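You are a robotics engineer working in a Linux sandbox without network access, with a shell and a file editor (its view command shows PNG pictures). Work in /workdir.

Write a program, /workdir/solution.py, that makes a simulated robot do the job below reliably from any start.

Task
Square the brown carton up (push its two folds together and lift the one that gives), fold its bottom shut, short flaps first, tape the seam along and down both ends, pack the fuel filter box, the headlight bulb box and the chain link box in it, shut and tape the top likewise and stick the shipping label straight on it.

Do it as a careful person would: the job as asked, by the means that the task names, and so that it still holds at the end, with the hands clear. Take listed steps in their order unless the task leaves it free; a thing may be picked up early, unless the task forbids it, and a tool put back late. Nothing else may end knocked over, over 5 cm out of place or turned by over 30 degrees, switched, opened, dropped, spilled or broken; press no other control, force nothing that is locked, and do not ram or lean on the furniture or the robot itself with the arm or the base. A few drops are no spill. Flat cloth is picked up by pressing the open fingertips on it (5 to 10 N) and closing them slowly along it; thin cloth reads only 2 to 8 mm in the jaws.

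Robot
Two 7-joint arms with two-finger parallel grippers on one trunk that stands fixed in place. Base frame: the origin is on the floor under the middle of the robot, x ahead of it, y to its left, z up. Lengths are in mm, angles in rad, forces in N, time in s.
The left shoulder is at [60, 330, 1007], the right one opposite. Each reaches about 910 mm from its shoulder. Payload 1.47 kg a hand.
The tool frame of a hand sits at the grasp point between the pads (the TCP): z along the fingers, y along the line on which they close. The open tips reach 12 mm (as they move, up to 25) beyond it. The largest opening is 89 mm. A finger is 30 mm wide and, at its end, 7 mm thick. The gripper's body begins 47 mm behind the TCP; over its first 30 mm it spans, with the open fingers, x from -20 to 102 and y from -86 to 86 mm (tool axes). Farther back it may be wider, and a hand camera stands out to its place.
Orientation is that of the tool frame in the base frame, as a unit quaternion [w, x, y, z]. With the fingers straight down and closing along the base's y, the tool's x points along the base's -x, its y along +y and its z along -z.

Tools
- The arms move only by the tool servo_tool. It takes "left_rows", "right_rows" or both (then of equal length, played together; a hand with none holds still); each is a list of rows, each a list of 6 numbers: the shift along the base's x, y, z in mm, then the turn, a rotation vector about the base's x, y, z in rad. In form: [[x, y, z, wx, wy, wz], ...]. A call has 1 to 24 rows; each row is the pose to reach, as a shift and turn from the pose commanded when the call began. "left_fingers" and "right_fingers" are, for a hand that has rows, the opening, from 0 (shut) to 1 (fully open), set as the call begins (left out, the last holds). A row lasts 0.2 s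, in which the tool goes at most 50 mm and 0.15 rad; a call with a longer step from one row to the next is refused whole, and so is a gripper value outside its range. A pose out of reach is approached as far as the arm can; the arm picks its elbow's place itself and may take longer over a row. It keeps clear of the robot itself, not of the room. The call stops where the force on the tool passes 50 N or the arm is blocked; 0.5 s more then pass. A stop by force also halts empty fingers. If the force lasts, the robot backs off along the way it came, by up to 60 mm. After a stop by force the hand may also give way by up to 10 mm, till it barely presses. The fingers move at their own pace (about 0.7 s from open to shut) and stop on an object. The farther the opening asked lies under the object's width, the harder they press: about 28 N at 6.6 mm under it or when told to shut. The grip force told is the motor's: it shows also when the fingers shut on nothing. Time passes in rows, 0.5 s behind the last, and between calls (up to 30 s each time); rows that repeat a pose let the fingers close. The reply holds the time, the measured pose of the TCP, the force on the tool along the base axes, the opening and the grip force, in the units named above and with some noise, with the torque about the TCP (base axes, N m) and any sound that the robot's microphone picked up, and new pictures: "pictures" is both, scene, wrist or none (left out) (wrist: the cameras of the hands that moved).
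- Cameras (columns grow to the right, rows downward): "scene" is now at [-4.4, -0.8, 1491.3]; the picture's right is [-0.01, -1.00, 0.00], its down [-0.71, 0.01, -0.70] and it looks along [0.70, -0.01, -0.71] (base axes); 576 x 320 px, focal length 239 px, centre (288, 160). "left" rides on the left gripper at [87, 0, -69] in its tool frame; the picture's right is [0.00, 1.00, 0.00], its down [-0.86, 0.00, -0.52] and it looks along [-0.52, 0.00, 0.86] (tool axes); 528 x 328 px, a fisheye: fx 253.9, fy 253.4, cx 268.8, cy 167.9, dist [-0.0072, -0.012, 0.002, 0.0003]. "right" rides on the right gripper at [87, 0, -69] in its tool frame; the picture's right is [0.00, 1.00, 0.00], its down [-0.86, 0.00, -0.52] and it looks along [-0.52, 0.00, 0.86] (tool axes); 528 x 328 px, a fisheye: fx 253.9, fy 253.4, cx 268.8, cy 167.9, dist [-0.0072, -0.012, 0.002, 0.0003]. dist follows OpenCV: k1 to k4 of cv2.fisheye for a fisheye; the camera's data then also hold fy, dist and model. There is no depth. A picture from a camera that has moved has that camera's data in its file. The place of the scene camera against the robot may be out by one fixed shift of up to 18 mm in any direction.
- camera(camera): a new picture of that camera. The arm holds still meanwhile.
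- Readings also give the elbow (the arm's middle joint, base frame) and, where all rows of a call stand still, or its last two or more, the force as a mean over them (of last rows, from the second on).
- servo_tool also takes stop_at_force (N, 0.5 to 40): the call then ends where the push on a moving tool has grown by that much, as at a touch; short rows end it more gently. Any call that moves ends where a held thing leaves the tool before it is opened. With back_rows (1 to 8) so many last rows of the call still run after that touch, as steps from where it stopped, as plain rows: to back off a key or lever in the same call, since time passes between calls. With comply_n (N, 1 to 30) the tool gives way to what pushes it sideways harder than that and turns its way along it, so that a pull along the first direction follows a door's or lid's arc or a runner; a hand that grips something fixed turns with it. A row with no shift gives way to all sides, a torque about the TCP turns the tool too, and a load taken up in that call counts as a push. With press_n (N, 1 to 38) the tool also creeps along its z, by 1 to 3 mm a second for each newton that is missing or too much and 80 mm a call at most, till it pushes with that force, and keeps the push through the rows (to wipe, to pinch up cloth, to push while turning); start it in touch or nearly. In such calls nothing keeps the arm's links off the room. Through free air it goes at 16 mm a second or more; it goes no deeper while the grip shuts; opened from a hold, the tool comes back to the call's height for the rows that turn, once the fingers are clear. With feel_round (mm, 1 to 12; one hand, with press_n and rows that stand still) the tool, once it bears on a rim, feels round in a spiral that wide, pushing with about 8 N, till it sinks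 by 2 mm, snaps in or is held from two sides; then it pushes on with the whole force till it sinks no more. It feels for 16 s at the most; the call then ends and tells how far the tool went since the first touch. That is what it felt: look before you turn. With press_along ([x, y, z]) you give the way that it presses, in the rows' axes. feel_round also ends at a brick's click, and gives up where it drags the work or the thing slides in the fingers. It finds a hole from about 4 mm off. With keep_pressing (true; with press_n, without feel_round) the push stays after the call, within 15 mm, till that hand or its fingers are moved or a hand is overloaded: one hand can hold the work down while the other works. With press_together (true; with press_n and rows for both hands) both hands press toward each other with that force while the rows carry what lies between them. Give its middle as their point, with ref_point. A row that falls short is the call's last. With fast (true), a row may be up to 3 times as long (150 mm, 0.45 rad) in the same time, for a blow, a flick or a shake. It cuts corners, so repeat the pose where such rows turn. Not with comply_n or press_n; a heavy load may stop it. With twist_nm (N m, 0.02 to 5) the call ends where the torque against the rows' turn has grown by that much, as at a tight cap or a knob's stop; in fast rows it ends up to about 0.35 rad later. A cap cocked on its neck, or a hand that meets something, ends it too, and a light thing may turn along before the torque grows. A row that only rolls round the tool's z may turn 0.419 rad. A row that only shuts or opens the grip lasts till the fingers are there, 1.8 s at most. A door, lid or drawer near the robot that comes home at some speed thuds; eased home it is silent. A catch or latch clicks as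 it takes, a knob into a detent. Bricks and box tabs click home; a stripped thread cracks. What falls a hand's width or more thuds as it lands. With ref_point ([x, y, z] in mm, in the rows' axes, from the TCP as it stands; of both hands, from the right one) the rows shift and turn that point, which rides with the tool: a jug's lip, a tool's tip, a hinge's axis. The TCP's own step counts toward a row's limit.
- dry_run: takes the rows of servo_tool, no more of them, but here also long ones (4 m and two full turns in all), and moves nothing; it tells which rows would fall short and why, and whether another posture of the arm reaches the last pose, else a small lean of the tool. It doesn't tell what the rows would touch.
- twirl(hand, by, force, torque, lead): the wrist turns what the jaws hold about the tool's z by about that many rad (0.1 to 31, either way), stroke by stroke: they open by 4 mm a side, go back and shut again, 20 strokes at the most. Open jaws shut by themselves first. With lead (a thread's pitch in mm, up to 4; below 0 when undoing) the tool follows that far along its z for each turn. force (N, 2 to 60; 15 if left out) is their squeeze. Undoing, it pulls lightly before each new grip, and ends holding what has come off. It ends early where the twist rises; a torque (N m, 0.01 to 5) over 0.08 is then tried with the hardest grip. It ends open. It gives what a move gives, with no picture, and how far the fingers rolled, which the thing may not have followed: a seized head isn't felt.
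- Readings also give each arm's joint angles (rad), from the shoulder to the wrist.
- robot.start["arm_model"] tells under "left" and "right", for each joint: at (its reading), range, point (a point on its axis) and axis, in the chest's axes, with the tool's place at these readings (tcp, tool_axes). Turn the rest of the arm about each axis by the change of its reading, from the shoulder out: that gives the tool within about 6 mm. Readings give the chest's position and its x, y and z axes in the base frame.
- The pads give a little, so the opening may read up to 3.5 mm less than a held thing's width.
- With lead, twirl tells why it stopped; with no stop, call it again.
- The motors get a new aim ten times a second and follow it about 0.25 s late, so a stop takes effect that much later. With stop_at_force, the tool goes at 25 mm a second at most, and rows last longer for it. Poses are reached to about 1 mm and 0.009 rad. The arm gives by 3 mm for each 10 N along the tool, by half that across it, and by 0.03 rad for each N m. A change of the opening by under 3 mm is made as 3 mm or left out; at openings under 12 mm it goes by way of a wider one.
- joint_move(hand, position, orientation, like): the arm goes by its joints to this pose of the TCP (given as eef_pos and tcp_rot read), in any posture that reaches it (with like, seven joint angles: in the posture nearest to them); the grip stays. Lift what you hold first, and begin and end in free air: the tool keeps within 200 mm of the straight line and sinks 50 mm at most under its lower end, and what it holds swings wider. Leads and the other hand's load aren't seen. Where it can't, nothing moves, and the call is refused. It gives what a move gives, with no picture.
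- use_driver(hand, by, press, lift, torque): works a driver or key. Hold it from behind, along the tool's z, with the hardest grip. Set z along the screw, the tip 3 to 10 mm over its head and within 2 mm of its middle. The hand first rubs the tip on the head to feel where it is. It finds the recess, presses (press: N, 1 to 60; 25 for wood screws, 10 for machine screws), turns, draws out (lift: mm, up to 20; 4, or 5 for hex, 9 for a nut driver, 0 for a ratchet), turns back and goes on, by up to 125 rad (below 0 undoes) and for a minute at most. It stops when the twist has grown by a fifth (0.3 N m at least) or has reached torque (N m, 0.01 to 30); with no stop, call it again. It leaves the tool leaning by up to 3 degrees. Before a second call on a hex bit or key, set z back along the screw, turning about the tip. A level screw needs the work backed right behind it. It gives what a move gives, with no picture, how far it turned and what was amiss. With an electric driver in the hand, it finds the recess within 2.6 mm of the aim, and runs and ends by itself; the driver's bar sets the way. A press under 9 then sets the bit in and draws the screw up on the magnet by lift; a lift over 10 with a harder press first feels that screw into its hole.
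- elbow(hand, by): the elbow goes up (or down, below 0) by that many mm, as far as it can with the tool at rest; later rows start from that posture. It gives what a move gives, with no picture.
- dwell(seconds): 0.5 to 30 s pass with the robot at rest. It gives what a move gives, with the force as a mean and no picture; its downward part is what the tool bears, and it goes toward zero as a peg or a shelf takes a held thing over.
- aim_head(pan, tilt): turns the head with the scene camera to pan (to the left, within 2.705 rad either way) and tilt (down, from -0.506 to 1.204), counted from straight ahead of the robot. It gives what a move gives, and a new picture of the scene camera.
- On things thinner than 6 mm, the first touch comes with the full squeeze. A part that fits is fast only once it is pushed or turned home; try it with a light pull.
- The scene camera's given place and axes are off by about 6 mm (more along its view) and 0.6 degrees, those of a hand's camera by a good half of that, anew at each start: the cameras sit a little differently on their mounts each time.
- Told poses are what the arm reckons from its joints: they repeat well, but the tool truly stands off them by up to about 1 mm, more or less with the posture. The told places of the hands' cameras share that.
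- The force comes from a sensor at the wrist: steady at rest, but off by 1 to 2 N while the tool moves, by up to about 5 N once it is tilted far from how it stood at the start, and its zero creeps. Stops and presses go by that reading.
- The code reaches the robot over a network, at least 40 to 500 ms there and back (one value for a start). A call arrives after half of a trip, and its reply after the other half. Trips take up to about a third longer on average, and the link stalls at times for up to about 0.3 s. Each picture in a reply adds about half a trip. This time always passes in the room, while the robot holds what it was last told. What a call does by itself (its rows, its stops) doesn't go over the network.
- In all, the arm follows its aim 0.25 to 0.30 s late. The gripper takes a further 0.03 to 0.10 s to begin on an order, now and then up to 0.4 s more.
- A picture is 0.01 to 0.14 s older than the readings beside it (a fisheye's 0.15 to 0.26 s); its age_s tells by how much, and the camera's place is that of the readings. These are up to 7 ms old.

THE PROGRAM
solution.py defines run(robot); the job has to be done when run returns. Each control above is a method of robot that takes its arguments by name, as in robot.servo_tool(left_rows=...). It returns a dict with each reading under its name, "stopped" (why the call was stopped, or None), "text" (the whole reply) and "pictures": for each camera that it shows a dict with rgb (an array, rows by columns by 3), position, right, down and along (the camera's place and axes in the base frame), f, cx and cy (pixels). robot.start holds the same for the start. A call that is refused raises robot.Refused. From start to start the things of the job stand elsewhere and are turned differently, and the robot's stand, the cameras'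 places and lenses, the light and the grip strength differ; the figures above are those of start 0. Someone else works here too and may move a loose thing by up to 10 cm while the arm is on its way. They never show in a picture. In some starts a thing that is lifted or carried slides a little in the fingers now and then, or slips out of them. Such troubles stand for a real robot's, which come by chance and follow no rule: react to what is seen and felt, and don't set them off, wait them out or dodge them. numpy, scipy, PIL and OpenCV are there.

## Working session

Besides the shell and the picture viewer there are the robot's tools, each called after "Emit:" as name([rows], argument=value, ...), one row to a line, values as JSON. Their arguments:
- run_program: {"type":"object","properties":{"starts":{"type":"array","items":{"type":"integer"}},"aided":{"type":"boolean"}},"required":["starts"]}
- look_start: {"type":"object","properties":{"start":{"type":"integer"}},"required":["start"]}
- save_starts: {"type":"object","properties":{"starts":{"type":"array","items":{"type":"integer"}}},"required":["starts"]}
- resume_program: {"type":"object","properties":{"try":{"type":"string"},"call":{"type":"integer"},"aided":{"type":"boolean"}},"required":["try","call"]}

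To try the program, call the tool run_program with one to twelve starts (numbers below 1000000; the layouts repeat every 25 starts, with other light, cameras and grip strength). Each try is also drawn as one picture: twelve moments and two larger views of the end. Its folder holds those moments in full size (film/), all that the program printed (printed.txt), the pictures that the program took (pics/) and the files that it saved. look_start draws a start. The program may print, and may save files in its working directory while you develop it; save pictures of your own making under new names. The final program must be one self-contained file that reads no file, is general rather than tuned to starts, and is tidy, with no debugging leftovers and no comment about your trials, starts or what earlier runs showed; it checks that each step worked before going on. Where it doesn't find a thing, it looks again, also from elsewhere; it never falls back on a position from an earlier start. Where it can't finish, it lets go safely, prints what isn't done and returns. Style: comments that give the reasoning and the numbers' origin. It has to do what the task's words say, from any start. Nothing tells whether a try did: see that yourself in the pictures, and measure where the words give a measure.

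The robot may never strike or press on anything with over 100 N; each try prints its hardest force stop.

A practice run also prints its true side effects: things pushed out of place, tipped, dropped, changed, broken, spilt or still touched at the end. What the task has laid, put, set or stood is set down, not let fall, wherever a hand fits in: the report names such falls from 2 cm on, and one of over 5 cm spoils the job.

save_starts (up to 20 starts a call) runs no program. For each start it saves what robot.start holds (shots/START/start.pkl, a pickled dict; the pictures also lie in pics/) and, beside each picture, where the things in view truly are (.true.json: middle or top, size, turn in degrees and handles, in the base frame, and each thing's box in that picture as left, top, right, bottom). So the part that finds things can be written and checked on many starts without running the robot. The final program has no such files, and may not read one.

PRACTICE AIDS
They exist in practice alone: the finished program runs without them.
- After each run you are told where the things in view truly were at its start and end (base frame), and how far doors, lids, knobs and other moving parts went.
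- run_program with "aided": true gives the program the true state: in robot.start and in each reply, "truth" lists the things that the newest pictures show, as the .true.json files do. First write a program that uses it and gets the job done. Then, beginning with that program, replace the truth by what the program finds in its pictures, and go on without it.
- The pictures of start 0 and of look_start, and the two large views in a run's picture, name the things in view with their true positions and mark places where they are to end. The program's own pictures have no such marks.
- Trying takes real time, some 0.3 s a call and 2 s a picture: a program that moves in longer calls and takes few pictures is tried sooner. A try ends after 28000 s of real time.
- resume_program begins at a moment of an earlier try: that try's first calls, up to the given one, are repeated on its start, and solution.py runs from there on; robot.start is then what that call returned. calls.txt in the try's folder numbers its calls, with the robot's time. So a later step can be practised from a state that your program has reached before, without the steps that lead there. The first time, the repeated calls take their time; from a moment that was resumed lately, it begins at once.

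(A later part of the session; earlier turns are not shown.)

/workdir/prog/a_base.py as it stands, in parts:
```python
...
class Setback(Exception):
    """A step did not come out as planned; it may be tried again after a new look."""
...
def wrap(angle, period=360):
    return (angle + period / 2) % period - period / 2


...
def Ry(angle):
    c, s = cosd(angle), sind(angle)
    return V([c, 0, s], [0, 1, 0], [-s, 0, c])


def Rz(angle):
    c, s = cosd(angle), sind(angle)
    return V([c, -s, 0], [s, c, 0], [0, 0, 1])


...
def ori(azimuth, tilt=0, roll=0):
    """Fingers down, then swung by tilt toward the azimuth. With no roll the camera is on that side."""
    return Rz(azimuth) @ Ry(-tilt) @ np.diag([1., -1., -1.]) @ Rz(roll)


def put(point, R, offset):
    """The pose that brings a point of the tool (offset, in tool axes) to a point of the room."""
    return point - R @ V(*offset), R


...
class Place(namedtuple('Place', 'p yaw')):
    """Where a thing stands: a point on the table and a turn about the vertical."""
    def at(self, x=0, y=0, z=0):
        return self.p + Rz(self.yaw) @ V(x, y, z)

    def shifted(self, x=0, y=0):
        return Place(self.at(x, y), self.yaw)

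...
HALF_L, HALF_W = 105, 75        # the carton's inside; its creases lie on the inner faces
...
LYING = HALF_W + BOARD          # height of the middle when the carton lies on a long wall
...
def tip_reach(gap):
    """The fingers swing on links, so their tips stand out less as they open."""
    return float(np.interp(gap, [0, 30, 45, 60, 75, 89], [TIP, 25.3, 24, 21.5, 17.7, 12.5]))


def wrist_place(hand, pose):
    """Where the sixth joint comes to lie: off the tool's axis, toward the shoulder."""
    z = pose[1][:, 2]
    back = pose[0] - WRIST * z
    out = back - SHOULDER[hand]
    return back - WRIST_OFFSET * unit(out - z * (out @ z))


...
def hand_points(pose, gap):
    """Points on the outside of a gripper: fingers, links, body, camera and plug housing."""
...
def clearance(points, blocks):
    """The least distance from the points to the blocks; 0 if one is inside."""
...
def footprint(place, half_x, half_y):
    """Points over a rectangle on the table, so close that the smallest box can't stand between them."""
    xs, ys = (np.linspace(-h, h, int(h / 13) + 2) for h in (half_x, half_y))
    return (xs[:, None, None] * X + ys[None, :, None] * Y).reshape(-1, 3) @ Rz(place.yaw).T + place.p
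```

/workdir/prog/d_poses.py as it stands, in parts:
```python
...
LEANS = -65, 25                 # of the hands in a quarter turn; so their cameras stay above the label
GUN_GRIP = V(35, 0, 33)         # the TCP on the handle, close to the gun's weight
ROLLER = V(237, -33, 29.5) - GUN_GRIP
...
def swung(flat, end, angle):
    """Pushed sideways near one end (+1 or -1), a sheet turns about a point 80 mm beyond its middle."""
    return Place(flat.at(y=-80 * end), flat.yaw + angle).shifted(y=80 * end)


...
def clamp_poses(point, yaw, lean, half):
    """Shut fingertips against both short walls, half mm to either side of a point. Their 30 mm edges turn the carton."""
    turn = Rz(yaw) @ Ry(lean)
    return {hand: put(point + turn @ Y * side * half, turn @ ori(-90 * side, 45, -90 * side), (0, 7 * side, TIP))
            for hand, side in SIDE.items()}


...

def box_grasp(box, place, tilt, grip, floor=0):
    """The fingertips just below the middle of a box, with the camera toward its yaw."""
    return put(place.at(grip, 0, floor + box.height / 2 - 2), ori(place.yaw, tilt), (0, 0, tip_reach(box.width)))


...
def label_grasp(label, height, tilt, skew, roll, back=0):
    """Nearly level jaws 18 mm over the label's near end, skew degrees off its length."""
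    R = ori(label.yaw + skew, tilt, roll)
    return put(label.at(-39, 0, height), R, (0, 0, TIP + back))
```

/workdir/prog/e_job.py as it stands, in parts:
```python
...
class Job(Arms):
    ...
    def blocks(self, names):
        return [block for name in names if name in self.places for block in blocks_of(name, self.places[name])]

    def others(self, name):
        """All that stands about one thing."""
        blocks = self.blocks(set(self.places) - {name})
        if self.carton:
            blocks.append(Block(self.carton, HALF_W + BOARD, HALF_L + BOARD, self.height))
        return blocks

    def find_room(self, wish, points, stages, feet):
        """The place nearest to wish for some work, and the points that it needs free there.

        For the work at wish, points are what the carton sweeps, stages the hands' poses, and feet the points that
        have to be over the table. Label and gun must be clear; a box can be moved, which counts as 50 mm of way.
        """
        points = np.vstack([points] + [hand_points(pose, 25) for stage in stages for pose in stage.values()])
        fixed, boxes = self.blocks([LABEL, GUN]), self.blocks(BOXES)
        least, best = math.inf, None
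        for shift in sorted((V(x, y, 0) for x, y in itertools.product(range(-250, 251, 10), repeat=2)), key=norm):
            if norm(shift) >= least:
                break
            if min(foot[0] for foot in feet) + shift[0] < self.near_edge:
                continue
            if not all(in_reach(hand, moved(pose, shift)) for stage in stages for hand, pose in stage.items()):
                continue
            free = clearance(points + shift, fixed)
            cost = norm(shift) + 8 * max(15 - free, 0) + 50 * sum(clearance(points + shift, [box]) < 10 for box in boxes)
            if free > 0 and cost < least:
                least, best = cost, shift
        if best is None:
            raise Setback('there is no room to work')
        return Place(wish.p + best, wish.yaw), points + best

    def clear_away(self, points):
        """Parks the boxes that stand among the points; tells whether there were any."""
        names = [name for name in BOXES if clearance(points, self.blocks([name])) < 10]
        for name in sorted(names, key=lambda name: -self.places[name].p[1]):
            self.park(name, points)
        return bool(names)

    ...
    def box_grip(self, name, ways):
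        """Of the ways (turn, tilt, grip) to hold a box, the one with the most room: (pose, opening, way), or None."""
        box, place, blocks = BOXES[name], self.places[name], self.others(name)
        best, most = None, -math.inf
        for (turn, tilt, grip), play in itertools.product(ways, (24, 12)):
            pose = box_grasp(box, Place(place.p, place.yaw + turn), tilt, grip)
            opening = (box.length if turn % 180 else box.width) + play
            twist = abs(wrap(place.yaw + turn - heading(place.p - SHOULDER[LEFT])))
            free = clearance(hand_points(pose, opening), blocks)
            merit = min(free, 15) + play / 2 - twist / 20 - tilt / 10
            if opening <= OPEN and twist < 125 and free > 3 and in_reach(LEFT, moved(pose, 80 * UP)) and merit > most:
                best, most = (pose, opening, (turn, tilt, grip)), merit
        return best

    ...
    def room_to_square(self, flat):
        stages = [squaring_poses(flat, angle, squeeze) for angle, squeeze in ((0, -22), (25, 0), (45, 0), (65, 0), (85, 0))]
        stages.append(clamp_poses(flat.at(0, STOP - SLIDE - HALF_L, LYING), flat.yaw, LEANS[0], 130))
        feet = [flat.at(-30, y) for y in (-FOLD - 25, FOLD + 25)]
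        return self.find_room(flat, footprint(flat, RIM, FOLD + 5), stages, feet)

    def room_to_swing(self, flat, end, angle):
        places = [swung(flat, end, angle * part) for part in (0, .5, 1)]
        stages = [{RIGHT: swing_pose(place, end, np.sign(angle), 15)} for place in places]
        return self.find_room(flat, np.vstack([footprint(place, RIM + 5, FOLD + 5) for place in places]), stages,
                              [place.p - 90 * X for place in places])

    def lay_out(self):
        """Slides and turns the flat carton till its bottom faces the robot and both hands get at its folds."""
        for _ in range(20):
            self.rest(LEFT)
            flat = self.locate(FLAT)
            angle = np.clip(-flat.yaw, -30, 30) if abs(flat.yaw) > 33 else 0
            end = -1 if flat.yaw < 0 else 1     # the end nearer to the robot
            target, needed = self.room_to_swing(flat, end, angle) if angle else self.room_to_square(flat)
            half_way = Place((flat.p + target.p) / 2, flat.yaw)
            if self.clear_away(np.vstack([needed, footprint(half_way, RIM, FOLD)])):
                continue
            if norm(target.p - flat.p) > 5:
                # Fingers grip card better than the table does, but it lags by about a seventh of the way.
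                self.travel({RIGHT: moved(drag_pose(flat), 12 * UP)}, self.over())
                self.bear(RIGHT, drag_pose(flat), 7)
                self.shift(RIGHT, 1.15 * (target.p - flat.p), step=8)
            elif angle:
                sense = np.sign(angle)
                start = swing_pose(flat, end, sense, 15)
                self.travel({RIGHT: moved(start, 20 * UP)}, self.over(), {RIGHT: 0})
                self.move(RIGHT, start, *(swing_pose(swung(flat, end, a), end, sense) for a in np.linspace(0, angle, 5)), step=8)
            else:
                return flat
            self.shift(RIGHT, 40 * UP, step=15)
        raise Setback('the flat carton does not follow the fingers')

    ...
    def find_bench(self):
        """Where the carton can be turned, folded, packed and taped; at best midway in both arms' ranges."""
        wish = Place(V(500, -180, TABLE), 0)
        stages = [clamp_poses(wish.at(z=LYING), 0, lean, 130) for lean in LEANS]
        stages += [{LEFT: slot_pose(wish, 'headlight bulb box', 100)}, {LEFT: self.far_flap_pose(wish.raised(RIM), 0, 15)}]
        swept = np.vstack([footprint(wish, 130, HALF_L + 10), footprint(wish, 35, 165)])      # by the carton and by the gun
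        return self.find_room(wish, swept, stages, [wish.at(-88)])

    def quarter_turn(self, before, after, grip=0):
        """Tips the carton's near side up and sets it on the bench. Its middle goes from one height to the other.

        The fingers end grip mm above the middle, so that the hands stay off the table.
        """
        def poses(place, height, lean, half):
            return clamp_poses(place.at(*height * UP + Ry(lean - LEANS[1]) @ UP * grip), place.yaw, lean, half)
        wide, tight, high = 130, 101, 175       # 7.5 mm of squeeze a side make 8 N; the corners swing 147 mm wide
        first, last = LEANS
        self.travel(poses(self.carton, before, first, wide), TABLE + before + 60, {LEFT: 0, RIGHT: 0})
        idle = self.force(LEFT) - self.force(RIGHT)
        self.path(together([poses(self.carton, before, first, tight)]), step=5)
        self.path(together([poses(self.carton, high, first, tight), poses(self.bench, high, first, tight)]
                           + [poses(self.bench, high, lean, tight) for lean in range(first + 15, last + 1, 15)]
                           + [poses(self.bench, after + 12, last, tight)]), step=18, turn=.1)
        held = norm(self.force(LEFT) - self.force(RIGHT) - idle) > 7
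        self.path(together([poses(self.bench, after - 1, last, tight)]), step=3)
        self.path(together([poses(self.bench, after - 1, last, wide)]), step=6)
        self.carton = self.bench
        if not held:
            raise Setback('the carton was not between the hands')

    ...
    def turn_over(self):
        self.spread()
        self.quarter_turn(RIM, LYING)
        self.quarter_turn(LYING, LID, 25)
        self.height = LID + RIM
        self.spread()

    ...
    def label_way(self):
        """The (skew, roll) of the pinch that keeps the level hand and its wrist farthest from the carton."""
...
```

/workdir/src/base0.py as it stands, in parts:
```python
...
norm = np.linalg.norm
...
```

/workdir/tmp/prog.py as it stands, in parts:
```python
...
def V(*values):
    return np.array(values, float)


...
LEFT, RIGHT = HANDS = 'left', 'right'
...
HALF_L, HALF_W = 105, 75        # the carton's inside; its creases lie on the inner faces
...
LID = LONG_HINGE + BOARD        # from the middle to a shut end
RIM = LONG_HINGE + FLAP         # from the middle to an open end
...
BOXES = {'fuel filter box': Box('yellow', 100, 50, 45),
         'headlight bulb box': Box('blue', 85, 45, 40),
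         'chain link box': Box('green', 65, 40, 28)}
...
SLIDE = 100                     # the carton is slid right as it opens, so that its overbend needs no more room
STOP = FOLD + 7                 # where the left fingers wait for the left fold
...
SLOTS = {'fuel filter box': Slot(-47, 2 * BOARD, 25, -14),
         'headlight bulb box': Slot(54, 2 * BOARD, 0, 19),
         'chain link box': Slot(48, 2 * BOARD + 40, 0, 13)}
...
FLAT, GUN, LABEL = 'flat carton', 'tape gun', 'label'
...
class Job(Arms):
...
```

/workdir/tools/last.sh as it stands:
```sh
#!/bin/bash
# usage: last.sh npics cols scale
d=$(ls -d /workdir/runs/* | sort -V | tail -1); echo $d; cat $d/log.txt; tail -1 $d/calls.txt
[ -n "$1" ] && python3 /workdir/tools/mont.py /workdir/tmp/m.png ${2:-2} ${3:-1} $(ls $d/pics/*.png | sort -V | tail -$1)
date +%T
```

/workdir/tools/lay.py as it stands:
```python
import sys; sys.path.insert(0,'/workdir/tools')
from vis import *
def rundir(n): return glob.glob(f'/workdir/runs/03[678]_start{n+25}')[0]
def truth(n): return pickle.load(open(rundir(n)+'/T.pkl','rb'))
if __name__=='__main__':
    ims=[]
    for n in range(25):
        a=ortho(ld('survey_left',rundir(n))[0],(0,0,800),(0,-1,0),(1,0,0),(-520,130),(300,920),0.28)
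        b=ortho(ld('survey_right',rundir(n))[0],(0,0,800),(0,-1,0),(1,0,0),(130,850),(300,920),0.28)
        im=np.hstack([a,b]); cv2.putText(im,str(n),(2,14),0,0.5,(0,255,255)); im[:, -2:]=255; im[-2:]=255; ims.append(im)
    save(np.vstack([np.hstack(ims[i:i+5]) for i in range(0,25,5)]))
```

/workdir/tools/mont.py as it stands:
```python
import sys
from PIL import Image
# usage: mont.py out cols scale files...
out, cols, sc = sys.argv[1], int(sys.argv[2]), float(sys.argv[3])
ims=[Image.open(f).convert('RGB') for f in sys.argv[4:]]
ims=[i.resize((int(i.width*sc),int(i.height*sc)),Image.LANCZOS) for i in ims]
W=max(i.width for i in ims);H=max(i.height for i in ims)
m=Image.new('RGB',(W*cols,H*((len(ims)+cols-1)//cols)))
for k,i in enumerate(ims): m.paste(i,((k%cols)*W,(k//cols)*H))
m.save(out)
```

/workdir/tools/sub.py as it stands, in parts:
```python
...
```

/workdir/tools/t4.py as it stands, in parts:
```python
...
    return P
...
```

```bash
sub(A,"    if name == 'label':         #","    if name == 'flat carton':\n        return [Block(place, RIM, FOLD, 3 * BOARD)]\n    if name == 'label':         #")
sub(B,"# The gun lies on its side","TUBE_MODEL = panel('card', 2 * LYING, -RIM, RIM, -HALF_L, HALF_L)\n\n# The gun lies on its side")
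sub(B,"def mount_error(pics):",'''def table_edges(pic, centre):
    """The x of the table's near edge and the y of its left one, or of as much as is seen of it."""
    image, points = overhead(pic, centre, 0, (330, 420), 3)
    wood = response(image, 'wood', 0, 3)
    i, j = (size // 2 for size in wood.shape)
    rows = wood[:i, j - 50:j + 50].mean(1)
    near = np.argmax(np.cumsum(.3 - rows))      # where the rows change from mostly floor to mostly table
    columns = wood[near + 10:near + 90, j:].mean(0)
    return points[near + 1, 0, 0], points[0, j + np.argmax(np.cumsum(columns - .5)), 1]


def mount_error(pics):''')
sub(C,"""        self.holding = {hand: False for hand in HANDS}
        self.mount = {hand: np.zeros(3) for hand in HANDS}
""","""        self.holding = {hand: None for hand in HANDS}               # the pose in which a held thing was taken
        self.first_pics = {hand: [] for hand in HANDS}
        self.mount = {}
        self.heard = ''
""")
sub(C,"""        self.readings.update(reply)
""","""        self.readings.update(reply)
        self.heard = str(reply.get('heard'))
""")
sub(C,'''    def bear(self, hand, pose, newtons):
        """From free air, presses down where the pose just touches; tells how far below it the hand came.

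        The arm gives about 0.7 mm for each newton.
        """
        free = self.force(hand)[2]
''','''    def bear(self, hand, pose, newtons, idle=None):
        """Presses down where the pose just touches; tells how far below it the hand came.

        idle is the upward force read in free air, if the hand isn't there now. The arm gives 0.6 mm a newton.
        """
        idle = self.force(hand)[2] if idle is None else idle
''')
sub(C,"(self.force(hand)[2] - free)","(self.force(hand)[2] - idle)")
sub(C,"""        return dict(pic, position""","""        if len(self.first_pics[hand]) < 6:
            self.first_pics[hand].append(pic)
            self.mount[hand] = mount_error(self.first_pics[hand])
        return dict(pic, position""")
E
cat > tools/sub.py <<'E'
P='/workdir/prog/'
A,B,C,D,J,Z=[P+n for n in ('a_base.py','b_vision.py','c_arms.py','d_poses.py','e_job.py','z_dev.py')]
def sub(f,a,b,n=1):
    s=open(f).read(); assert s.count(a)==n,(f,a,s.count(a)); open(f,'w').write(s.replace(a,b))
def between(f,a,b,new):
    """replace from the start of a up to (not including) b"""
    s=open(f).read(); assert s.count(a)==1,(a,s.count(a)); i=s.index(a); j=s.index(b,i); open(f,'w').write(s[:i]+new+s[j:])
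E
cat > prog/z_dev.py <<'E'


# ================================================================ DEV HARNESS
import pickle, base64, sys, traceback, time, zlib
np.set_printoptions(precision=1, suppress=True, linewidth=250)
_log = open('log.txt', 'w')
def log(*a): print(*a, file=_log, flush=True)
def _f(v, n=0): return ','.join('%.*f' % (n, x) for x in v)
class Spy:
    def __init__(s, robot, n): s.r = robot; s.start = robot.start; s.Refused = robot.Refused; s.n = n; s.last = dict(robot.start); s.job = None; s.recs = []
    def __getattr__(s, name):
        def f(**kw):
            fr = sys._getframe(1); chain = []
            while fr:
                if fr.f_code.co_name not in ('call', 'path', 'move', 'shift', '<lambda>', 'run', '<module>') and fr.f_code.co_filename == __file__: chain.append('%s:%d' % (fr.f_code.co_name, fr.f_lineno))
                fr = fr.f_back
            try: rep = getattr(s.r, name)(**kw)
            finally: s.n += 1
            s.last.update(rep); d = s.last
            T = {t['name'].replace('brown carton ', ''): t for t in rep.get('truth') or []}
            o = ' '.join('%s%.0f' % (''.join(w[0] for w in n.split()), t['now']) for n, t in sorted(T.items()) if abs(t.get('now', 0)) > 1.5 and n not in ('back wall', 'right wall'))
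            c = T.get('brown carton')
            if c: o += ' C %s y%.0f t%.0f' % (_f(c['centre']), c['yaw'], c['tilt'])
            hands = [h for h in HANDS if h + '_rows' in kw or kw.get('hand') == h or kw.get('camera') == h]
            txt = ''
            for h in HANDS:
                F = V(*d[h + '_force'])
                if h in hands: txt += ' %s[%s|F %s|g%.0f]' % (h[0].upper(), _f(d[h + '_eef_pos']), _f(F, 1), d[h + '_finger_gap'])
                elif norm(F) > 4: txt += ' %s[F %s]' % (h[0], _f(F))
                q = V(*d[h + '_joint angles'])
                if h in hands and (abs(q[[0, 2, 4, 6]]).max() > 2.95 or q[5] < -1.55 or q[3] > 2.75): txt += ' !q ' + _f(q, 1)
                if h + '_rows' in kw and not rep['stopped']:
                    e = norm(V(*d[h + '_eef_pos']) - s.job.aim[h][0] - kw[h + '_rows'][-1][:3])
                    if e > 6 + norm(F): txt += ' !short %.0f q %s' % (e, _f(q, 1))
            st = rep.get('stopped')
            log(s.n, '%.0fs' % d['clock'], '<'.join(chain[:2]), name[:3] + txt, o, 'heard ' + str(rep['heard']) if rep.get('heard') else '', ('touch' if 'as was asked' in st else '!STOP ' + st[:150]) if st else '')
            s.recs.append((s.n, chain, {k: v for k, v in d.items() if k not in ('pictures', 'truth', 'arm_model')}, T))
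            if name == 'camera': pickle.dump((rep['pictures'][kw['camera']], T, s.recs[-1][2], dict(s.job.mount)), open('p%03d.pkl' % s.n, 'wb'))
            s.T = T
            return rep
        return f
_match = match
def match(pic, model, guess, reach, spread):
    score, place = _match(pic, model, guess, reach, spread)
    name = next((n for n, m in MODELS.items() if m[0] is model), 'carton')
    log('   # match', name, '%.2f' % score, _f(place.p[:2], 1), '%.1f' % place.yaw, 'moved', _f((place.p - guess.p)[:2], 1))
    return score, place
def snap(job, hand, p, R):
    job.travel({hand: (p, R)}, job.over()); job.picture(hand)
def run(robot):
    state = pickle.loads(zlib.decompress(base64.b64decode(DEV['state']))) if DEV.get('state') else None
    spy = Spy(robot, state['n'] if state else 0); job = spy.job = Job(spy)
    def unpack(v):
        if isinstance(v, dict): return {k: unpack(x) for k, x in v.items()}
        return Place(v[1], v[2]) if isinstance(v, tuple) and len(v) == 3 and isinstance(v[0], str) and v[0] == 'Place' else v
    def pack(v):
        if isinstance(v, dict): return {k: pack(x) for k, x in v.items()}
        return ('Place', v.p, v.yaw) if isinstance(v, Place) else v
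    if state: job.__dict__.update(unpack(state['job'])); job.first_pics = {h: [0] * 9 for h in HANDS}
    try:
        for i, (name, step) in enumerate(job.steps()):
            if i < DEV['first']: continue
            pickle.dump({'n': spy.n, 'job': pack({k: v for k, v in job.__dict__.items() if k not in ('robot', 'readings', 'first_pics')})}, open('state%d.pkl' % i, 'wb'))
            if i > DEV['last']: log('== END before', i, 'call', spy.n); break
            log('== STEP', i, name, 'call', spy.n)
            for attempt in range(DEV['tries']):
                try: step(); break
                except (Setback, robot.Refused) as why:
                    log('!! SETBACK', name, why); print('SETBACK', name, str(why)[:100])
                    spy.camera(camera='scene')
                    if DEV['tries'] > 1: job.let_go()
            else: return
        if DEV.get('after'): exec(DEV['after'], globals(), {'job': job, 'spy': spy})
    except Exception:
        log(traceback.format_exc()); print('EXC', traceback.format_exc()[-300:])
    finally:
        pickle.dump(spy.recs, open('recs.pkl', 'wb'))
E
cat > tools/build.py <<'E'
"""build.py final | build.py FIRST LAST [RUN] [tries=N] [after=CODE]"""
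import sys, glob, pickle, base64, zlib
src='\n'.join(open(f).read() for f in sorted(glob.glob('/workdir/prog/[a-y]_*.py')))
open('/workdir/tmp/prog.py','w').write(src)
a=[x for x in sys.argv[1:] if '=' not in x]; kw=dict(x.split('=',1) for x in sys.argv[1:] if '=' in x)
if not a: sys.exit()
if a[0]!='final':
    dev={'first':int(a[0]),'last':int(a[1]),'tries':int(kw.get('tries',1)),'after':kw.get('after')}
    if len(a)>2:
        d=glob.glob('/workdir/runs/%s*'%a[2])[0]; raw=open(d+'/state%s.pkl'%a[0],'rb').read()
        dev['state']=base64.b64encode(zlib.compress(raw)).decode(); print('resume try',d.split('/')[-1],'call',pickle.loads(raw)['n'])
    src+=open('/workdir/prog/z_dev.py').read().replace('__file__','run.__code__.co_filename')+'\nDEV = %r\n'%dev
open('/workdir/solution.py','w').write(src); compile(src,'s','exec')
E
python3 tools/build.py && cat > tools/t4.py <<'E'
import sys,time; sys.path[:0]=['/workdir/tools','/workdir/tmp']
from lay import ld,rundir,truth
from prog import *
np.set_printoptions(precision=0,suppress=True)
def tplaces(n):
    T=truth(n); P={}
    f=lambda c: V(c[0],c[1],800)
    for b in BOXES: P[b]=Place(f(T[b]['centre']),T[b]['yaw'])
    P[LABEL]=Place(f(T['shipping label']['centre']),wrap(T['shipping label']['yaw']+90))
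    P[GUN]=Place(f(T['red tape gun']['centre']),T['red tape gun']['yaw']).shifted(-94,-17)
    P[FLAT]=Place(f(T['brown carton']['centre']),wrap(T['brown carton']['yaw']+90)).shifted(0,-75)
    return P
if __name__=='__main__':
  E={}
  for n in range(25):
    P=tplaces(n); o=[]; t=time.time()
    for h,names in ((LEFT,[*BOXES,LABEL]),(RIGHT,[FLAT,GUN])):
        pic=ld('survey_'+h,rundir(n))[0]; pic['position']=V(*pic['position'])
        if h==LEFT: E[n]=table_edges(pic,STATIONS[h][0]); o.append(str(V(*E[n])))
        for name in names:
            p=spot(pic,name,STATIONS[h][0],330)
            o.append(name[:4]+(' %.0f/%.0f'%(norm(p.p-P[name].p),wrap(p.yaw-P[name].yaw,360 if h==RIGHT else 180)) if p else ' NONE'))
    print(n,' '.join(o),'%.0fs'%(time.time()-t))
  import pickle; pickle.dump(E,open('/workdir/tmp/edges.pkl','wb'))
E
python3 tools/t4.py
```

```text
0 [451. 530.] fuel 2/-0 head 2/0 chai 3/-0 labe 4/-0 flat 7/-0 tape 9/1 4s
1 [403. 530.] fuel 2/-1 head 3/-1 chai 3/0 labe 2/-0 flat 4/0 tape 2/0 4s
2 [355. 488.] fuel 12/-1 head 14/-0 chai 2/-1 labe 2/0 flat 7/0 tape 9/0 4s
3 [451. 494.] fuel 13/1 head 2/-1 chai 2/-0 labe 2/-0 flat 2/-0 tape 2/0 4s
4 [403. 530.] fuel 17/-1 head 5/1 chai 2/-0 labe 3/0 flat 2/0 tape 1/1 4s
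5 [397. 485.] fuel 9/0 head 7/0 chai 3/0 labe 5/-0 flat 2/0 tape 6/1 4s
6 [355. 530.] fuel 14/0 head 8/-0 chai 8/-0 labe 0/-0 flat 1/-1 tape 1/-1 4s
7 [448. 389.] fuel 6/-1 head 4/-3 chai 5/-1 labe 5/0 flat 6/-0 tape 4/0 4s
8 [349. 437.] fuel 3/-0 head 4/-1 chai 2/-1 labe 2/0 flat 4/0 tape 5/-0 4s
9 [355. 440.] fuel 6/0 head 5/-0 chai 9/-2 labe 4/0 flat 7/0 tape 6/1 4s
10 [403. 389.] fuel 2/-1 head 2/-0 chai 1/1 labe 1/-0 flat 3/-0 tape 2/1 4s
11 [451. 443.] fuel 3/1 head 1/0 chai 3/-0 labe 3/0 flat 6/-0 tape 4/0 4s
12 [403. 446.] fuel 4/0 head 4/0 chai 4/-0 labe 4/-0 flat 3/0 tape 4/-0 4s
13 [349. 485.] fuel 4/-0 head 5/0 chai 6/-1 labe 3/1 flat 5/0 tape 7/-0 4s
14 [451. 494.] fuel 6/-1 head 2/-1 chai 3/-0 labe 3/0 flat 3/0 tape 3/1 4s
15 [403. 494.] fuel 6/-0 head 5/-1 chai 7/1 labe 4/0 flat 1/1 tape 5/0 4s
16 [400. 443.] fuel 12/-1 head 4/0 chai 4/-1 labe 5/1 flat 7/-0 tape 6/1 4s
17 [403. 440.] fuel 4/1 head 4/-0 chai 5/-1 labe 3/0 flat 2/0 tape 7/2 4s
18 [355. 530.] fuel 4/0 head 5/-0 chai 9/1 labe 4/0 flat 2/-0 tape 4/0 4s
19 [352. 440.] fuel 1/1 head 4/1 chai 3/1 labe 2/0 flat 0/0 tape 2/1 4s
20 [403. 485.] fuel 3/-1 head 2/-1 chai 5/-0 labe 0/0 flat 2/-0 tape 2/-0 4s
21 [352. 530.] fuel 3/-1 head 5/-0 chai 5/2 labe 6/-1 flat 8/-0 tape 4/-0 4s
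22 [358. 434.] fuel 10/1 head 10/-1 chai 10/0 labe 8/-0 flat 2/-0 tape 4/1 4s
23 [400. 530.] fuel 7/0 head 4/-0 chai 4/1 labe 6/-0 flat 5/-0 tape 4/-0 4s
24 [355. 497.] fuel 6/1 head 4/-0 chai 7/0 labe 5/1 flat 5/0 tape 8/-1 4s
```

```bash
cd /workdir && cat > tools/t5.py <<'E'
from t4 import *
import pickle
E=pickle.load(open('/workdir/tmp/edges.pkl','rb'))
for n in map(int,sys.argv[1:]) if sys.argv[1:] else range(25):
    j=Job.__new__(Job); j.places=tplaces(n); j.near_edge,j.left_edge=E[n]; j.carton=None; j.height=0; o=[]; t=time.time()
    def park(name,keep):
        g=j.box_grip(name,list(itertools.product((0, 90, 180, 270), (0, 20, 40), (0, -15))))
        o.append('P:'+name[:4]+('' if g else '!!NOGRIP')); j.places[name]=Place(V(480+90*list(BOXES).index(name),400,800),90)
    j.park=park
    try:
        for it in range(20):
            flat=j.places[FLAT]
            angle = np.clip(-flat.yaw, -30, 30) if abs(flat.yaw) > 33 else 0
            end = -1 if flat.yaw < 0 else 1
            target,needed=j.room_to_swing(flat,end,angle) if angle else j.room_to_square(flat)
            if j.clear_away(needed): continue
            if norm(target.p-flat.p)>5: o.append('drag%s'%(target.p-flat.p)[:2]); j.places[FLAT]=target
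            elif angle: o.append('swing'); j.places[FLAT]=swung(flat,end,angle)
            else: o.append('sq%s y%.0f c%.0f'%(flat.p[:2],flat.yaw,clearance(needed,j.blocks([LABEL,GUN])))); break
        j.carton,j.height=flat.shifted(y=STOP-SLIDE-HALF_L),157; del j.places[FLAT]
        b,needed=j.find_bench(); j.clear_away(needed); o.append('| bench%s c%.0f'%(b.p[:2],clearance(needed,j.blocks([LABEL,GUN]))))
        j.carton,j.height=b,LID+RIM
        for name in BOXES:
            s=SLOTS[name]; g=j.box_grip(name,[(t_,s.tilt,s.grip) for t_ in (0,180)])
            if not g: park(name,None)
            del j.places[name]
        j.height=2*LID; w=j.label_way(); poses=[label_grasp(j.places[LABEL],75,75,*w,k) for k in (0,35)]; bl=j.others(LABEL)
        o.append('| label y%.0f %s %.0f %.0f'%(j.places[LABEL].yaw,w,clearance(np.vstack([hand_points(p,24) for p in poses]),bl),clearance(V(*(wrist_place(LEFT,p) for p in poses)),bl)-65))
    except Setback as e: o.append('!!'+str(e))
    print(n,' '.join(o),'%.0fs'%(time.time()-t))
E
cd tools && python3 t5.py
```

```text
0 sq[ 649. -236.] y-7 c14 | bench[ 540. -170.] c2 P:head!!NOGRIP P:chai | label y-1 (0, 90) 40 176 0s
1 drag[-10.   0.] sq[ 554. -242.] y-25 c18 | bench[ 500. -210.] c19 | label y12 (0, 90) 36 136 0s
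2 drag[-30.   0.] sq[ 520. -260.] y0 c17 | bench[ 490. -220.] c14 | label y0 (0, 90) 50 183 0s
3 P:fuel drag[-50.  20.] sq[ 629. -237.] y-3 c18 | bench[ 540. -170.] c29 P:chai | label y2 (0, 90) 58 173 0s
4 drag[-20. -30.] sq[ 532. -220.] y-27 c13 | bench[ 510. -190.] c14 P:chai | label y19 (0, -90) 27 109 0s
5 drag[10. 10.] sq[ 586. -295.] y-13 c15 P:fuel | bench[ 500. -210.] c85 P:head | label y-20 (0, 90) 168 258 0s
6 drag[-40.   0.] sq[ 406. -250.] y4 c24 | bench[ 460. -200.] c18 | label y-8 (0, 90) 68 217 0s
7 drag[-40.  10.] sq[ 610. -350.] y0 c18 !!there is no room to work 0s
8 P:fuel drag[-50.  30.] sq[ 484. -290.] y10 c15 | bench[ 440. -260.] c15 | label y7 (0, 90) 24 130 0s
9 drag[ 0. 10.] sq[ 564. -347.] y-11 c20 P:fuel | bench[ 490. -210.] c16 | label y-22 (0, 90) 111 289 0s
10 sq[ 524. -370.] y-12 c41 P:chai P:head | bench[ 500. -200.] c3 | label y3 (-20, -90) 30 138 0s
11 drag[-30.   0.] sq[ 620. -310.] y0 c17 P:fuel | bench[ 540. -170.] c6 | label y0 (-20, -90) 38 143 0s
12 drag[-80.  10.] sq[ 502. -332.] y10 c15 P:fuel | bench[ 500. -210.] c5 | label y-8 (0, -90) 24 122 0s
13 drag[-30.   0.] sq[ 520. -260.] y0 c17 | bench[ 490. -220.] c14 | label y0 (0, 90) 50 183 0s
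14 drag[-110.  -50.] sq[ 574. -311.] y6 c19 P:fuel | bench[ 540. -170.] c15 | label y0 (0, -90) 40 120 0s
15 drag[-20.  10.] sq[ 590. -237.] y31 c5 | bench[ 500. -210.] c9 | label y0 (0, 90) 44 173 0s
16 drag[-70. -10.] sq[ 526. -343.] y-16 c16 P:fuel | bench[ 490. -180.] c15 | label y0 (-10, -90) 23 121 0s
17 drag[-20.  20.] sq[ 523. -317.] y-23 c22 | bench[ 500. -210.] c5 | label y0 (0, -90) 30 114 0s
18 sq[ 507. -210.] y-23 c14 | bench[ 500. -180.] c21 | label y0 (0, 90) 60 196 0s
19 drag[ 10. -30.] swing drag[  0. -10.] swing !!there is no room to work 0s
20 drag[-30.   0.] sq[ 570. -260.] y0 c17 | bench[ 500. -180.] c5 | label y0 (0, -90) 50 133 0s
21 P:fuel drag[-50.   0.] sq[ 419. -213.] y6 c17 | bench[ 490. -200.] c13 | label y35 (-20, -90) 31 138 0s
22 drag[-10. -10.] sq[ 471. -327.] y-4 c16 !!there is no room to work 0s
23 P:fuel drag[-20.   0.] sq[ 544. -246.] y2 c20 | bench[ 500. -180.] c49 | label y-5 (0, 90) 94 226 0s
24 drag[-40.  10.] sq[ 463. -299.] y5 c15 | bench[ 450. -250.] c2 | label y3 (0, 90) 29 171 0s
```

```bash
cd /workdir/tools && python3 - <<'E'
from t4 import *
import pickle
E=pickle.load(open('/workdir/tmp/edges.pkl','rb'))
for n in range(25):
    P=tplaces(n); print(n,'e%.0f'%E[n][0],' '.join('%s(%.0f,%.0f,%.0f)'%(k[:2],*P[k].p[:2],wrap(P[k].yaw,180) if k in BOXES else P[k].yaw) for k in (LABEL,GUN,FLAT)))
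E
```

```text
0 e451 la(673,78,-1) ta(587,-616,23) fl(649,-236,-7)
1 e403 la(655,67,12) ta(549,-595,11) fl(564,-242,-25)
2 e355 la(622,40,0) ta(469,-609,10) fl(550,-260,0)
3 e451 la(719,104,2) ta(579,-581,15) fl(679,-257,-3)
4 e403 la(646,83,19) ta(494,-504,4) fl(552,-190,-27)
5 e397 la(651,123,-20) ta(523,-590,-5) fl(576,-305,-13)
6 e355 la(597,61,-8) ta(455,-556,13) fl(446,-250,4)
7 e448 la(722,-60,0) ta(569,-709,10) fl(650,-360,0)
8 e349 la(617,-7,7) ta(483,-637,16) fl(534,-320,10)
9 e355 la(590,61,-22) ta(466,-664,1) fl(564,-357,-11)
10 e403 la(668,-39,3) ta(533,-688,-2) fl(524,-370,-12)
11 e451 la(722,-10,0) ta(569,-659,10) fl(650,-310,0)
12 e403 la(669,-40,-8) ta(518,-664,21) fl(582,-342,10)
13 e349 la(622,40,0) ta(469,-609,10) fl(550,-260,0)
14 e451 la(722,40,0) ta(569,-609,10) fl(684,-261,6)
15 e403 la(647,45,0) ta(516,-583,-6) fl(610,-247,31)
16 e400 la(672,-10,0) ta(519,-659,10) fl(596,-333,-16)
17 e403 la(672,-10,0) ta(515,-703,11) fl(543,-337,-23)
18 e355 la(622,90,0) ta(482,-538,-10) fl(507,-210,-23)
19 e352 la(536,-18,-6) ta(483,-679,5) fl(496,-222,-92)
20 e403 la(672,40,0) ta(519,-609,10) fl(600,-260,0)
21 e352 la(571,60,35) ta(475,-539,27) fl(469,-213,6)
22 e358 la(556,-19,-8) ta(443,-658,6) fl(481,-317,-4)
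23 e400 la(671,113,-5) ta(528,-570,18) fl(564,-246,2)
24 e355 la(558,-2,3) ta(472,-575,2) fl(503,-309,5)
```

```bash
cd /workdir/tools && python3 - <<'E'
from sub import *
sub(D,'''def box_grasp(box, place, tilt, grip, floor=0):
    """The fingertips just below the middle of a box, with the camera toward its yaw."""
    return put(place.at(grip, 0, floor + box.height / 2 - 2), ori(place.yaw, tilt), (0, 0, tip_reach(box.width)))
''','''def box_grasp(box, place, tilt, grip, floor=0, cant=0):
    """The fingertips just below the middle of a box, with the camera toward its yaw.

    The hand may cant sideways, away from a neighbour; the box then rights itself between the pads.
    """
    R = Rz(place.yaw + 90) @ Ry(cant) @ ori(-90, tilt)
    return put(place.at(grip, 0, floor + box.height / 2 - 2), R, (0, 0, tip_reach(box.width)))
''')
sub(D,"GUN_GRIP = V(35","HIGH_GRIP = 33                  # how far above its middle they hold a carton that comes to stand low\nGUN_GRIP = V(35")
sub(J,'''        for (turn, tilt, grip), play in itertools.product(ways, (24, 12)):
            pose = box_grasp(box, Place(place.p, place.yaw + turn), tilt, grip)
''','''        for (turn, tilt, grip), play, cant in itertools.product(ways, (24, 14), (0, -12, 12)):
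            pose = box_grasp(box, Place(place.p, place.yaw + turn), tilt, grip, cant=cant)
''')
sub(J,"twist / 20 - tilt / 10","twist / 20 - tilt / 10 - abs(cant)")
sub(J,'''        stages = [clamp_poses(wish.at(z=LYING), 0, lean, 130) for lean in LEANS]
''','''        stages = [clamp_poses(wish.at(-HIGH_GRIP, 0, LYING), 0, LEANS[0], 130), clamp_poses(wish.at(z=LID + HIGH_GRIP), 0, LEANS[1], 130)]
''')
sub(J,"footprint(wish, 130, HALF_L + 10)","footprint(wish, HALF_W + 15, HALF_L + 10)")
sub(J,"130, 101, 175 ","130, 101, 200 ")
sub(J,"""        self.quarter_turn(RIM, LYING)
        self.quarter_turn(LYING, LID, 25)""","""        self.quarter_turn(RIM, LYING, HIGH_GRIP)
        self.quarter_turn(LYING, LID, HIGH_GRIP)""")
sub(J,'''        if best is None:
            raise Setback('there is no room to work')
        return Place(wish.p + best, wish.yaw), points + best
''','''        return None if best is None else (Place(wish.p + best, wish.yaw), points + best)
''')
sub(J,"if free > 0 and cost","if free > 6 and cost")
sub(J,'''            angle = np.clip(-flat.yaw, -30, 30) if abs(flat.yaw) > 33 else 0
            end = -1 if flat.yaw < 0 else 1     # the end nearer to the robot
            target, needed = self.room_to_swing(flat, end, angle) if angle else self.room_to_square(flat)
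''','''            (target, needed), end, angle = self.plan_flat(flat)
''')
sub(J,'''    def lay_out(self):''','''    def plan_flat(self, flat):
        """Room to square the flat carton as it is turned, or else to turn it further: (room, end to push, angle)."""
        room = abs(flat.yaw) < 33 and self.room_to_square(flat)
        if room:
            return room, 0, 0
        angle = np.clip(-flat.yaw, -30, 30)
        for end in (-1, 1):
            room = self.room_to_swing(flat, end, angle)
            if room and abs(angle) > 5:
                return room, end, angle
        raise Setback('there is no room to open the carton')

    def lay_out(self):''')
sub(J,'''        return self.find_room(wish, swept, stages, [wish.at(-88)])
''','''        room = self.find_room(wish, swept, stages, [wish.at(-84)])
        if not room:
            raise Setback('there is no room to stand the carton')
        return room
''')
sub('t5.py','''            angle = np.clip(-flat.yaw, -30, 30) if abs(flat.yaw) > 33 else 0
            end = -1 if flat.yaw < 0 else 1
            target,needed=j.room_to_swing(flat,end,angle) if angle else j.room_to_square(flat)
''','''            (target,needed),end,angle=j.plan_flat(flat)
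''')
E
python3 build.py && python3 t5.py && python3 build.py 0 3
```

```text
0 sq[ 649. -236.] y-7 c14 !!there is no room to stand the carton 0s
1 drag[-10.   0.] sq[ 554. -242.] y-25 c18 | bench[ 500. -210.] c19 | label y12 (0, 90) 36 136 0s
2 drag[-30.   0.] sq[ 520. -260.] y0 c17 | bench[ 490. -220.] c14 | label y0 (0, 90) 50 183 0s
3 P:fuel drag[-50.  20.] sq[ 629. -237.] y-3 c18 | bench[ 540. -170.] c29 | label y2 (0, 90) 58 173 0s
4 drag[-20. -30.] sq[ 532. -220.] y-27 c13 | bench[ 500. -200.] c20 P:chai | label y19 (0, 90) 27 112 0s
5 drag[10. 10.] sq[ 586. -295.] y-13 c15 P:fuel | bench[ 500. -210.] c86 P:head | label y-20 (0, 90) 168 258 0s
6 drag[-40.   0.] sq[ 406. -250.] y4 c24 | bench[ 480. -200.] c15 | label y-8 (0, 90) 68 223 0s
7 drag[-40.  10.] sq[ 610. -350.] y0 c18 P:head P:chai | bench[ 540. -170.] c34 | label y0 (-40, -90) 28 65 0s
8 P:fuel drag[-50.  30.] sq[ 484. -290.] y10 c15 | bench[ 450. -160.] c22 | label y7 (-30, -90) 34 148 0s
9 drag[ 0. 10.] sq[ 564. -347.] y-11 c20 P:fuel | bench[ 490. -210.] c16 | label y-22 (0, 90) 111 289 0s
10 sq[ 524. -370.] y-12 c41 P:chai P:head | bench[ 500. -180.] c21 | label y3 (-30, -90) 35 146 0s
11 drag[-30.   0.] sq[ 620. -310.] y0 c17 P:fuel | bench[ 540. -170.] c17 | label y0 (-20, -90) 38 143 0s
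12 drag[-80.  10.] sq[ 502. -332.] y10 c15 P:fuel | bench[ 500. -180.] c17 | label y-8 (-20, -90) 42 152 0s
13 drag[-30.   0.] sq[ 520. -260.] y0 c17 | bench[ 490. -220.] c14 | label y0 (0, 90) 50 183 0s
14 drag[-110.  -50.] sq[ 574. -311.] y6 c19 P:fuel | bench[ 540. -170.] c15 | label y0 (0, -90) 40 120 0s
15 P:fuel drag[-60.  40.] sq[ 550. -207.] y31 c16 | bench[ 490. -220.] c19 | label y0 (0, 90) 54 180 0s
16 drag[-70. -10.] sq[ 526. -343.] y-16 c16 P:fuel | bench[ 490. -180.] c15 | label y0 (-10, -90) 23 121 0s
17 drag[-20.  20.] sq[ 523. -317.] y-23 c22 | bench[ 490. -200.] c15 | label y0 (-10, -90) 43 141 0s
18 sq[ 507. -210.] y-23 c14 | bench[ 500. -180.] c24 | label y0 (0, 90) 60 196 0s
19 drag[ 10. -30.] swing drag[  0. -10.] swing swing drag[-40.   0.] sq[ 543. -345.] y-2 c19 !!there is no room to stand the carton 0s
20 drag[-30.   0.] sq[ 570. -260.] y0 c17 | bench[ 490. -180.] c15 | label y0 (0, -90) 50 131 0s
21 P:fuel drag[-50.   0.] sq[ 419. -213.] y6 c17 | bench[ 490. -200.] c18 | label y35 (-20, -90) 31 138 0s
22 drag[-10. -10.] sq[ 471. -327.] y-4 c16 !!there is no room to stand the carton 0s
23 P:fuel drag[-20.   0.] sq[ 544. -246.] y2 c20 | bench[ 500. -180.] c52 | label y-5 (0, 90) 94 226 0s
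24 drag[-40.  10.] sq[ 463. -299.] y5 c15 | bench[ 440. -260.] c11 | label y3 (0, 90) 39 175 0s
```

Emit:
run_program(starts=[2], aided=true)

```text
start 2: the program ran to its end; ended at 79 s after 43 calls; force stops 0; side effects: lot carton back is still touched; picture: runs/039_start2/film.png
truly, at the start (base frame, mm): brown carton middle [550.0, -185.0, 802.0], turned -90.0 degrees; fuel filter box middle [477.0, 179.0, 822.0], turned -147.0 degrees; brown carton inside top [508.0, -185.0, 878.0], turned -90.0 degrees; headlight bulb box middle [433.0, 63.0, 820.0], turned -59.0 degrees; chain link box middle [627.0, 164.0, 814.0], turned -51.0 degrees; shipping label middle [622.0, 40.0, 875.0], turned -90.0 degrees; brown carton left bottom flap middle [468.0, -155.0, 808.0], turned to 0.0 degrees (shut 90.0, open 0.0); brown carton front bottom flap middle [464.0, -185.0, 802.0], turned to 0.0 degrees (shut 90.0, open 0.0); brown carton back bottom flap middle [464.0, -335.0, 811.0], turned to 0.0 degrees (shut 90.0, open 0.0); brown carton left wall middle [550.0, -155.0, 808.0], turned to 2.0 degrees (shut 90.0, open 0.0); brown carton back wall middle [550.0, -335.0, 811.0], turned to 178.0 degrees (shut 90.0, open 0.0); brown carton left top flap middle [632.0, -155.0, 808.0], turned to 0.0 degrees (shut 90.0, open 0.0); label stand middle [640.0, 40.0, 837.0], turned -90.0 degrees; brown carton front top flap middle [636.0, -185.0, 802.0], turned to 0.0 degrees (shut 90.0, open 0.0); brown carton back top flap middle [636.0, -335.0, 811.0], turned to 0.0 degrees (shut 90.0, open 0.0)
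truly, at the end (base frame, mm): brown carton middle [521.0, -182.0, 805.0], turned -90.0 degrees; fuel filter box middle [477.0, 179.0, 822.0], turned -147.0 degrees; brown carton inside top [479.0, -184.0, 882.0], turned -90.0 degrees; headlight bulb box middle [433.0, 63.0, 820.0], turned -59.0 degrees; chain link box middle [627.0, 164.0, 814.0], turned -51.0 degrees; shipping label middle [622.0, 40.0, 875.0], turned -90.0 degrees; brown carton right wall middle [519.0, -362.0, 802.0], turned to 2.0 degrees (shut 90.0, open 0.0); brown carton left wall middle [521.0, -152.0, 813.0], turned to 2.0 degrees (shut 90.0, open 0.0); brown carton back wall middle [520.0, -332.0, 809.0], turned to 178.0 degrees (shut 90.0, open 0.0); brown carton right top flap middle [602.0, -363.0, 802.0], turned to 0.0 degrees (shut 90.0, open 0.0); brown carton left bottom flap middle [438.0, -152.0, 813.0], turned to 0.0 degrees (shut 90.0, open 0.0); brown carton left top flap middle [603.0, -153.0, 813.0], turned to 0.0 degrees (shut 90.0, open 0.0); red tape gun middle [559.0, -576.0, 829.0], turned 10.0 degrees; brown carton back top flap middle [606.0, -333.0, 809.0], turned to 0.0 degrees (shut 90.0, open 0.0); brown carton back bottom flap middle [433.0, -331.0, 809.0], turned to 0.0 degrees (shut 90.0, open 0.0); brown carton front bottom flap middle [434.0, -181.0, 805.0], turned to 0.1 degrees (shut 90.0, open 0.0)
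truly, parts that move: brown carton left bottom flap turns from 90 (shut) to 0 (open) degrees: 0 at the start, 0 to 0 on the way, 0 at the end; brown carton front bottom flap turns from 90 (shut) to 0 (open) degrees: 0 at the start, 0 to 0.1 on the way, 0.1 at the end; brown carton back bottom flap turns from 90 (shut) to 0 (open) degrees: 0 at the start, 0 to 0 on the way, 0 at the end; brown carton left wall turns from 90 (shut) to 0 (open) degrees: 2 at the start, 2 to 2 on the way, 2 at the end; brown carton back wall turns from 90 (shut) to 0 (open) degrees: 178 at the start, 178 to 178 on the way, 178 at the end; brown carton left top flap turns from 90 (shut) to 0 (open) degrees: 0 at the start, 0 to 0 on the way, 0 at the end; brown carton front top flap turns from 90 (shut) to 0 (open) degrees: 0 at the start, 0 to 0 on the way, 0 at the end; brown carton back top flap turns from 90 (shut) to 0 (open) degrees: 0 at the start, 0 to 0 on the way, 0 at the end
SETBACK square the carton up a finger did not come down beside the carton
```

```bash
cd /workdir && tools/last.sh 4 2 1
```

```text
/workdir/runs/039_start2
== STEP 0 find the things call 0
1 4s unwind:443<survey:682 joi L[555,133,1186|F -0.1,-0.3,-0.1|g89] lw2 C 550,-185,802 y-90 t0  
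2 5s wait:437<unwind:445 dwe lw2 C 550,-185,802 y-90 t0  
3 6s wait:437<picture:522 dwe lw2 C 550,-185,802 y-90 t0  
4 6s picture:523<survey:683 cam L[555,133,1186|F -0.3,0.0,-0.1|g89] lw2 C 550,-185,802 y-90 t0  
   # match fuel filter box 0.80 485.3,170.8 31.5 moved 1.3,0.8
   # match headlight bulb box 0.85 442.9,65.5 -59.3 moved 0.9,0.5
   # match chain link box 0.79 629.3,162.6 -52.0 moved -4.7,-1.4
   # match label 0.84 624.0,37.0 0.0 moved -10.0,-1.0
5 10s unwind:443<survey:682 joi R[550,-380,1186|F -0.4,0.0,0.2|g89] lw2 C 550,-185,802 y-90 t0  
6 12s wait:437<unwind:445 dwe lw2 C 550,-185,802 y-90 t0  
7 13s wait:437<picture:522 dwe lw2 C 550,-185,802 y-90 t0  
8 13s picture:523<survey:683 cam R[550,-380,1186|F -0.3,0.2,0.3|g89] lw2 C 550,-185,802 y-90 t0  
   # match flat carton 0.64 550.0,-259.2 0.0 moved -60.0,120.8
   # match tape gun 0.91 469.9,-607.0 9.5 moved -140.1,-227.0
9 20s travel:500<rest:505 ser R[449,-560,1130|F -0.4,-0.2,0.5|g89]  C 550,-185,802 y-90 t0  
10 23s travel:500<look:530 ser L[429,192,1027|F -0.1,0.0,0.0|g89] lw2 C 550,-185,802 y-90 t0  
11 24s wait:437<picture:522 dwe lw2 C 550,-185,802 y-90 t0  
12 24s picture:523<look:531 cam L[429,192,1027|F 0.1,0.0,0.3|g89] lw2 C 550,-185,802 y-90 t0  
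   # match fuel filter box 0.77 478.7,175.6 32.1 moved -3.6,4.8
13 27s travel:500<look:530 ser L[392,99,1026|F -0.1,0.0,0.1|g89] lw2 C 550,-185,802 y-90 t0  
14 28s wait:437<picture:522 dwe lw2 C 550,-185,802 y-90 t0  
15 28s picture:523<look:531 cam L[393,100,1027|F -0.4,0.0,0.2|g89] lw2 C 550,-185,802 y-90 t0  
   # match headlight bulb box 0.81 433.8,60.8 -59.3 moved -3.0,-4.7
16 31s travel:500<look:530 ser L[572,180,1027|F -0.3,-0.1,-0.5|g89] lw2 C 550,-185,802 y-90 t0  
17 32s wait:437<picture:522 dwe lw2 C 550,-185,802 y-90 t0  
18 32s picture:523<look:531 cam L[572,179,1027|F -0.4,-0.1,0.0|g89] lw2 C 550,-185,802 y-90 t0  
   # match chain link box 0.79 624.9,167.8 -51.1 moved -1.3,-3.8
19 34s travel:500<look:530 ser L[571,64,1026|F -0.2,0.2,0.3|g89] lw2 C 550,-185,802 y-90 t0  
20 36s wait:437<picture:522 dwe lw2 C 550,-185,802 y-90 t0  
21 36s picture:523<look:531 cam L[570,64,1027|F -0.1,0.3,0.2|g89] lw2 C 550,-185,802 y-90 t0  
   # match label 0.87 623.0,41.0 0.0 moved -7.0,1.0
22 39s travel:500<rest:505 ser L[449,260,1130|F 0.2,-0.3,-0.5|g89]  C 550,-185,802 y-90 t0  
23 42s travel:500<look:530 ser R[491,-259,1076|F -0.4,0.0,0.3|g89] lw2 C 550,-185,802 y-90 t0  
24 43s wait:437<picture:522 dwe lw2 C 550,-185,802 y-90 t0  
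25 43s picture:523<look:531 cam R[491,-260,1076|F -0.5,0.0,0.2|g89] lw2 C 550,-185,802 y-90 t0  
   # match flat carton 0.68 550.0,-259.2 0.2 moved 0.0,0.0
26 47s travel:500<look:530 ser R[410,-608,1076|F -0.1,0.0,0.2|g89]  C 550,-185,802 y-90 t0  
27 48s wait:437<picture:522 dwe  C 550,-185,802 y-90 t0  
28 48s picture:523<look:531 cam R[410,-607,1076|F 0.0,0.1,0.2|g89]  C 550,-185,802 y-90 t0  
   # match tape gun 0.89 469.4,-608.6 10.2 moved -0.5,-1.6
== STEP 1 square the carton up call 28
29 52s travel:500<look:530 ser R[490,-259,1076|F -0.2,0.0,0.1|g89] lw2 C 550,-185,802 y-90 t0  
30 54s wait:437<picture:522 dwe lw2 C 550,-185,802 y-90 t0  
31 54s picture:523<look:531 cam R[490,-259,1076|F -0.2,-0.1,0.2|g89] lw2 C 550,-185,802 y-90 t0  
   # match flat carton 0.68 550.0,-259.2 0.2 moved 0.0,0.0
32 57s travel:500<lay_out:877 ser R[563,-259,838|F -0.1,0.0,0.8|g89] lw2 C 550,-185,802 y-90 t0  
33 58s bear:513<lay_out:878 ser R[564,-260,827|F -3.2,-1.3,10.1|g89] lw2 C 550,-185,802 y-90 t0  
34 60s bear:518<lay_out:878 ser R[564,-260,827|F -2.6,-1.1,8.9|g89] lw2 C 550,-185,802 y-90 t0  
35 61s lay_out:879<square:891 ser R[532,-259,827|F 2.9,0.0,6.3|g90] lw2 C 521,-183,802 y-90 t0  
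36 63s lay_out:887<square:891 ser R[528,-260,862|F 0.1,0.0,0.3|g89] lw2 C 520,-183,802 y-90 t0  
37 65s travel:500<look:530 ser R[490,-259,1076|F -0.3,-0.1,0.3|g89] lw2 C 520,-183,802 y-90 t0  
38 66s wait:437<picture:522 dwe lw2 C 520,-183,802 y-90 t0  
39 66s picture:523<look:531 cam R[491,-259,1076|F -0.2,-0.2,0.3|g89] lw2 C 520,-183,802 y-90 t0  
   # match flat carton 0.69 520.0,-258.5 0.0 moved -30.0,0.8
40 71s travel:500<square:893 ser L[519,-60,846|F -0.4,-0.2,-0.1|g0] R[520,-444,856|F -0.2,0.1,0.2|g0] lw2 C 520,-183,802 y-90 t0  
41 75s square:896 ser L[520,-59,825|F -0.3,0.1,0.5|g0] lw2 C 520,-183,802 y-90 t0  touch
42 78s square:896 ser R[520,-444,831|F -0.1,-0.2,0.4|g0] lw2 C 521,-182,805 y-90 t2  touch
!! SETBACK square the carton up a finger did not come down beside the carton
43 78s  cam lw2 C 521,-182,805 y-90 t2  
43 78.7 s camera
02:31:25
```

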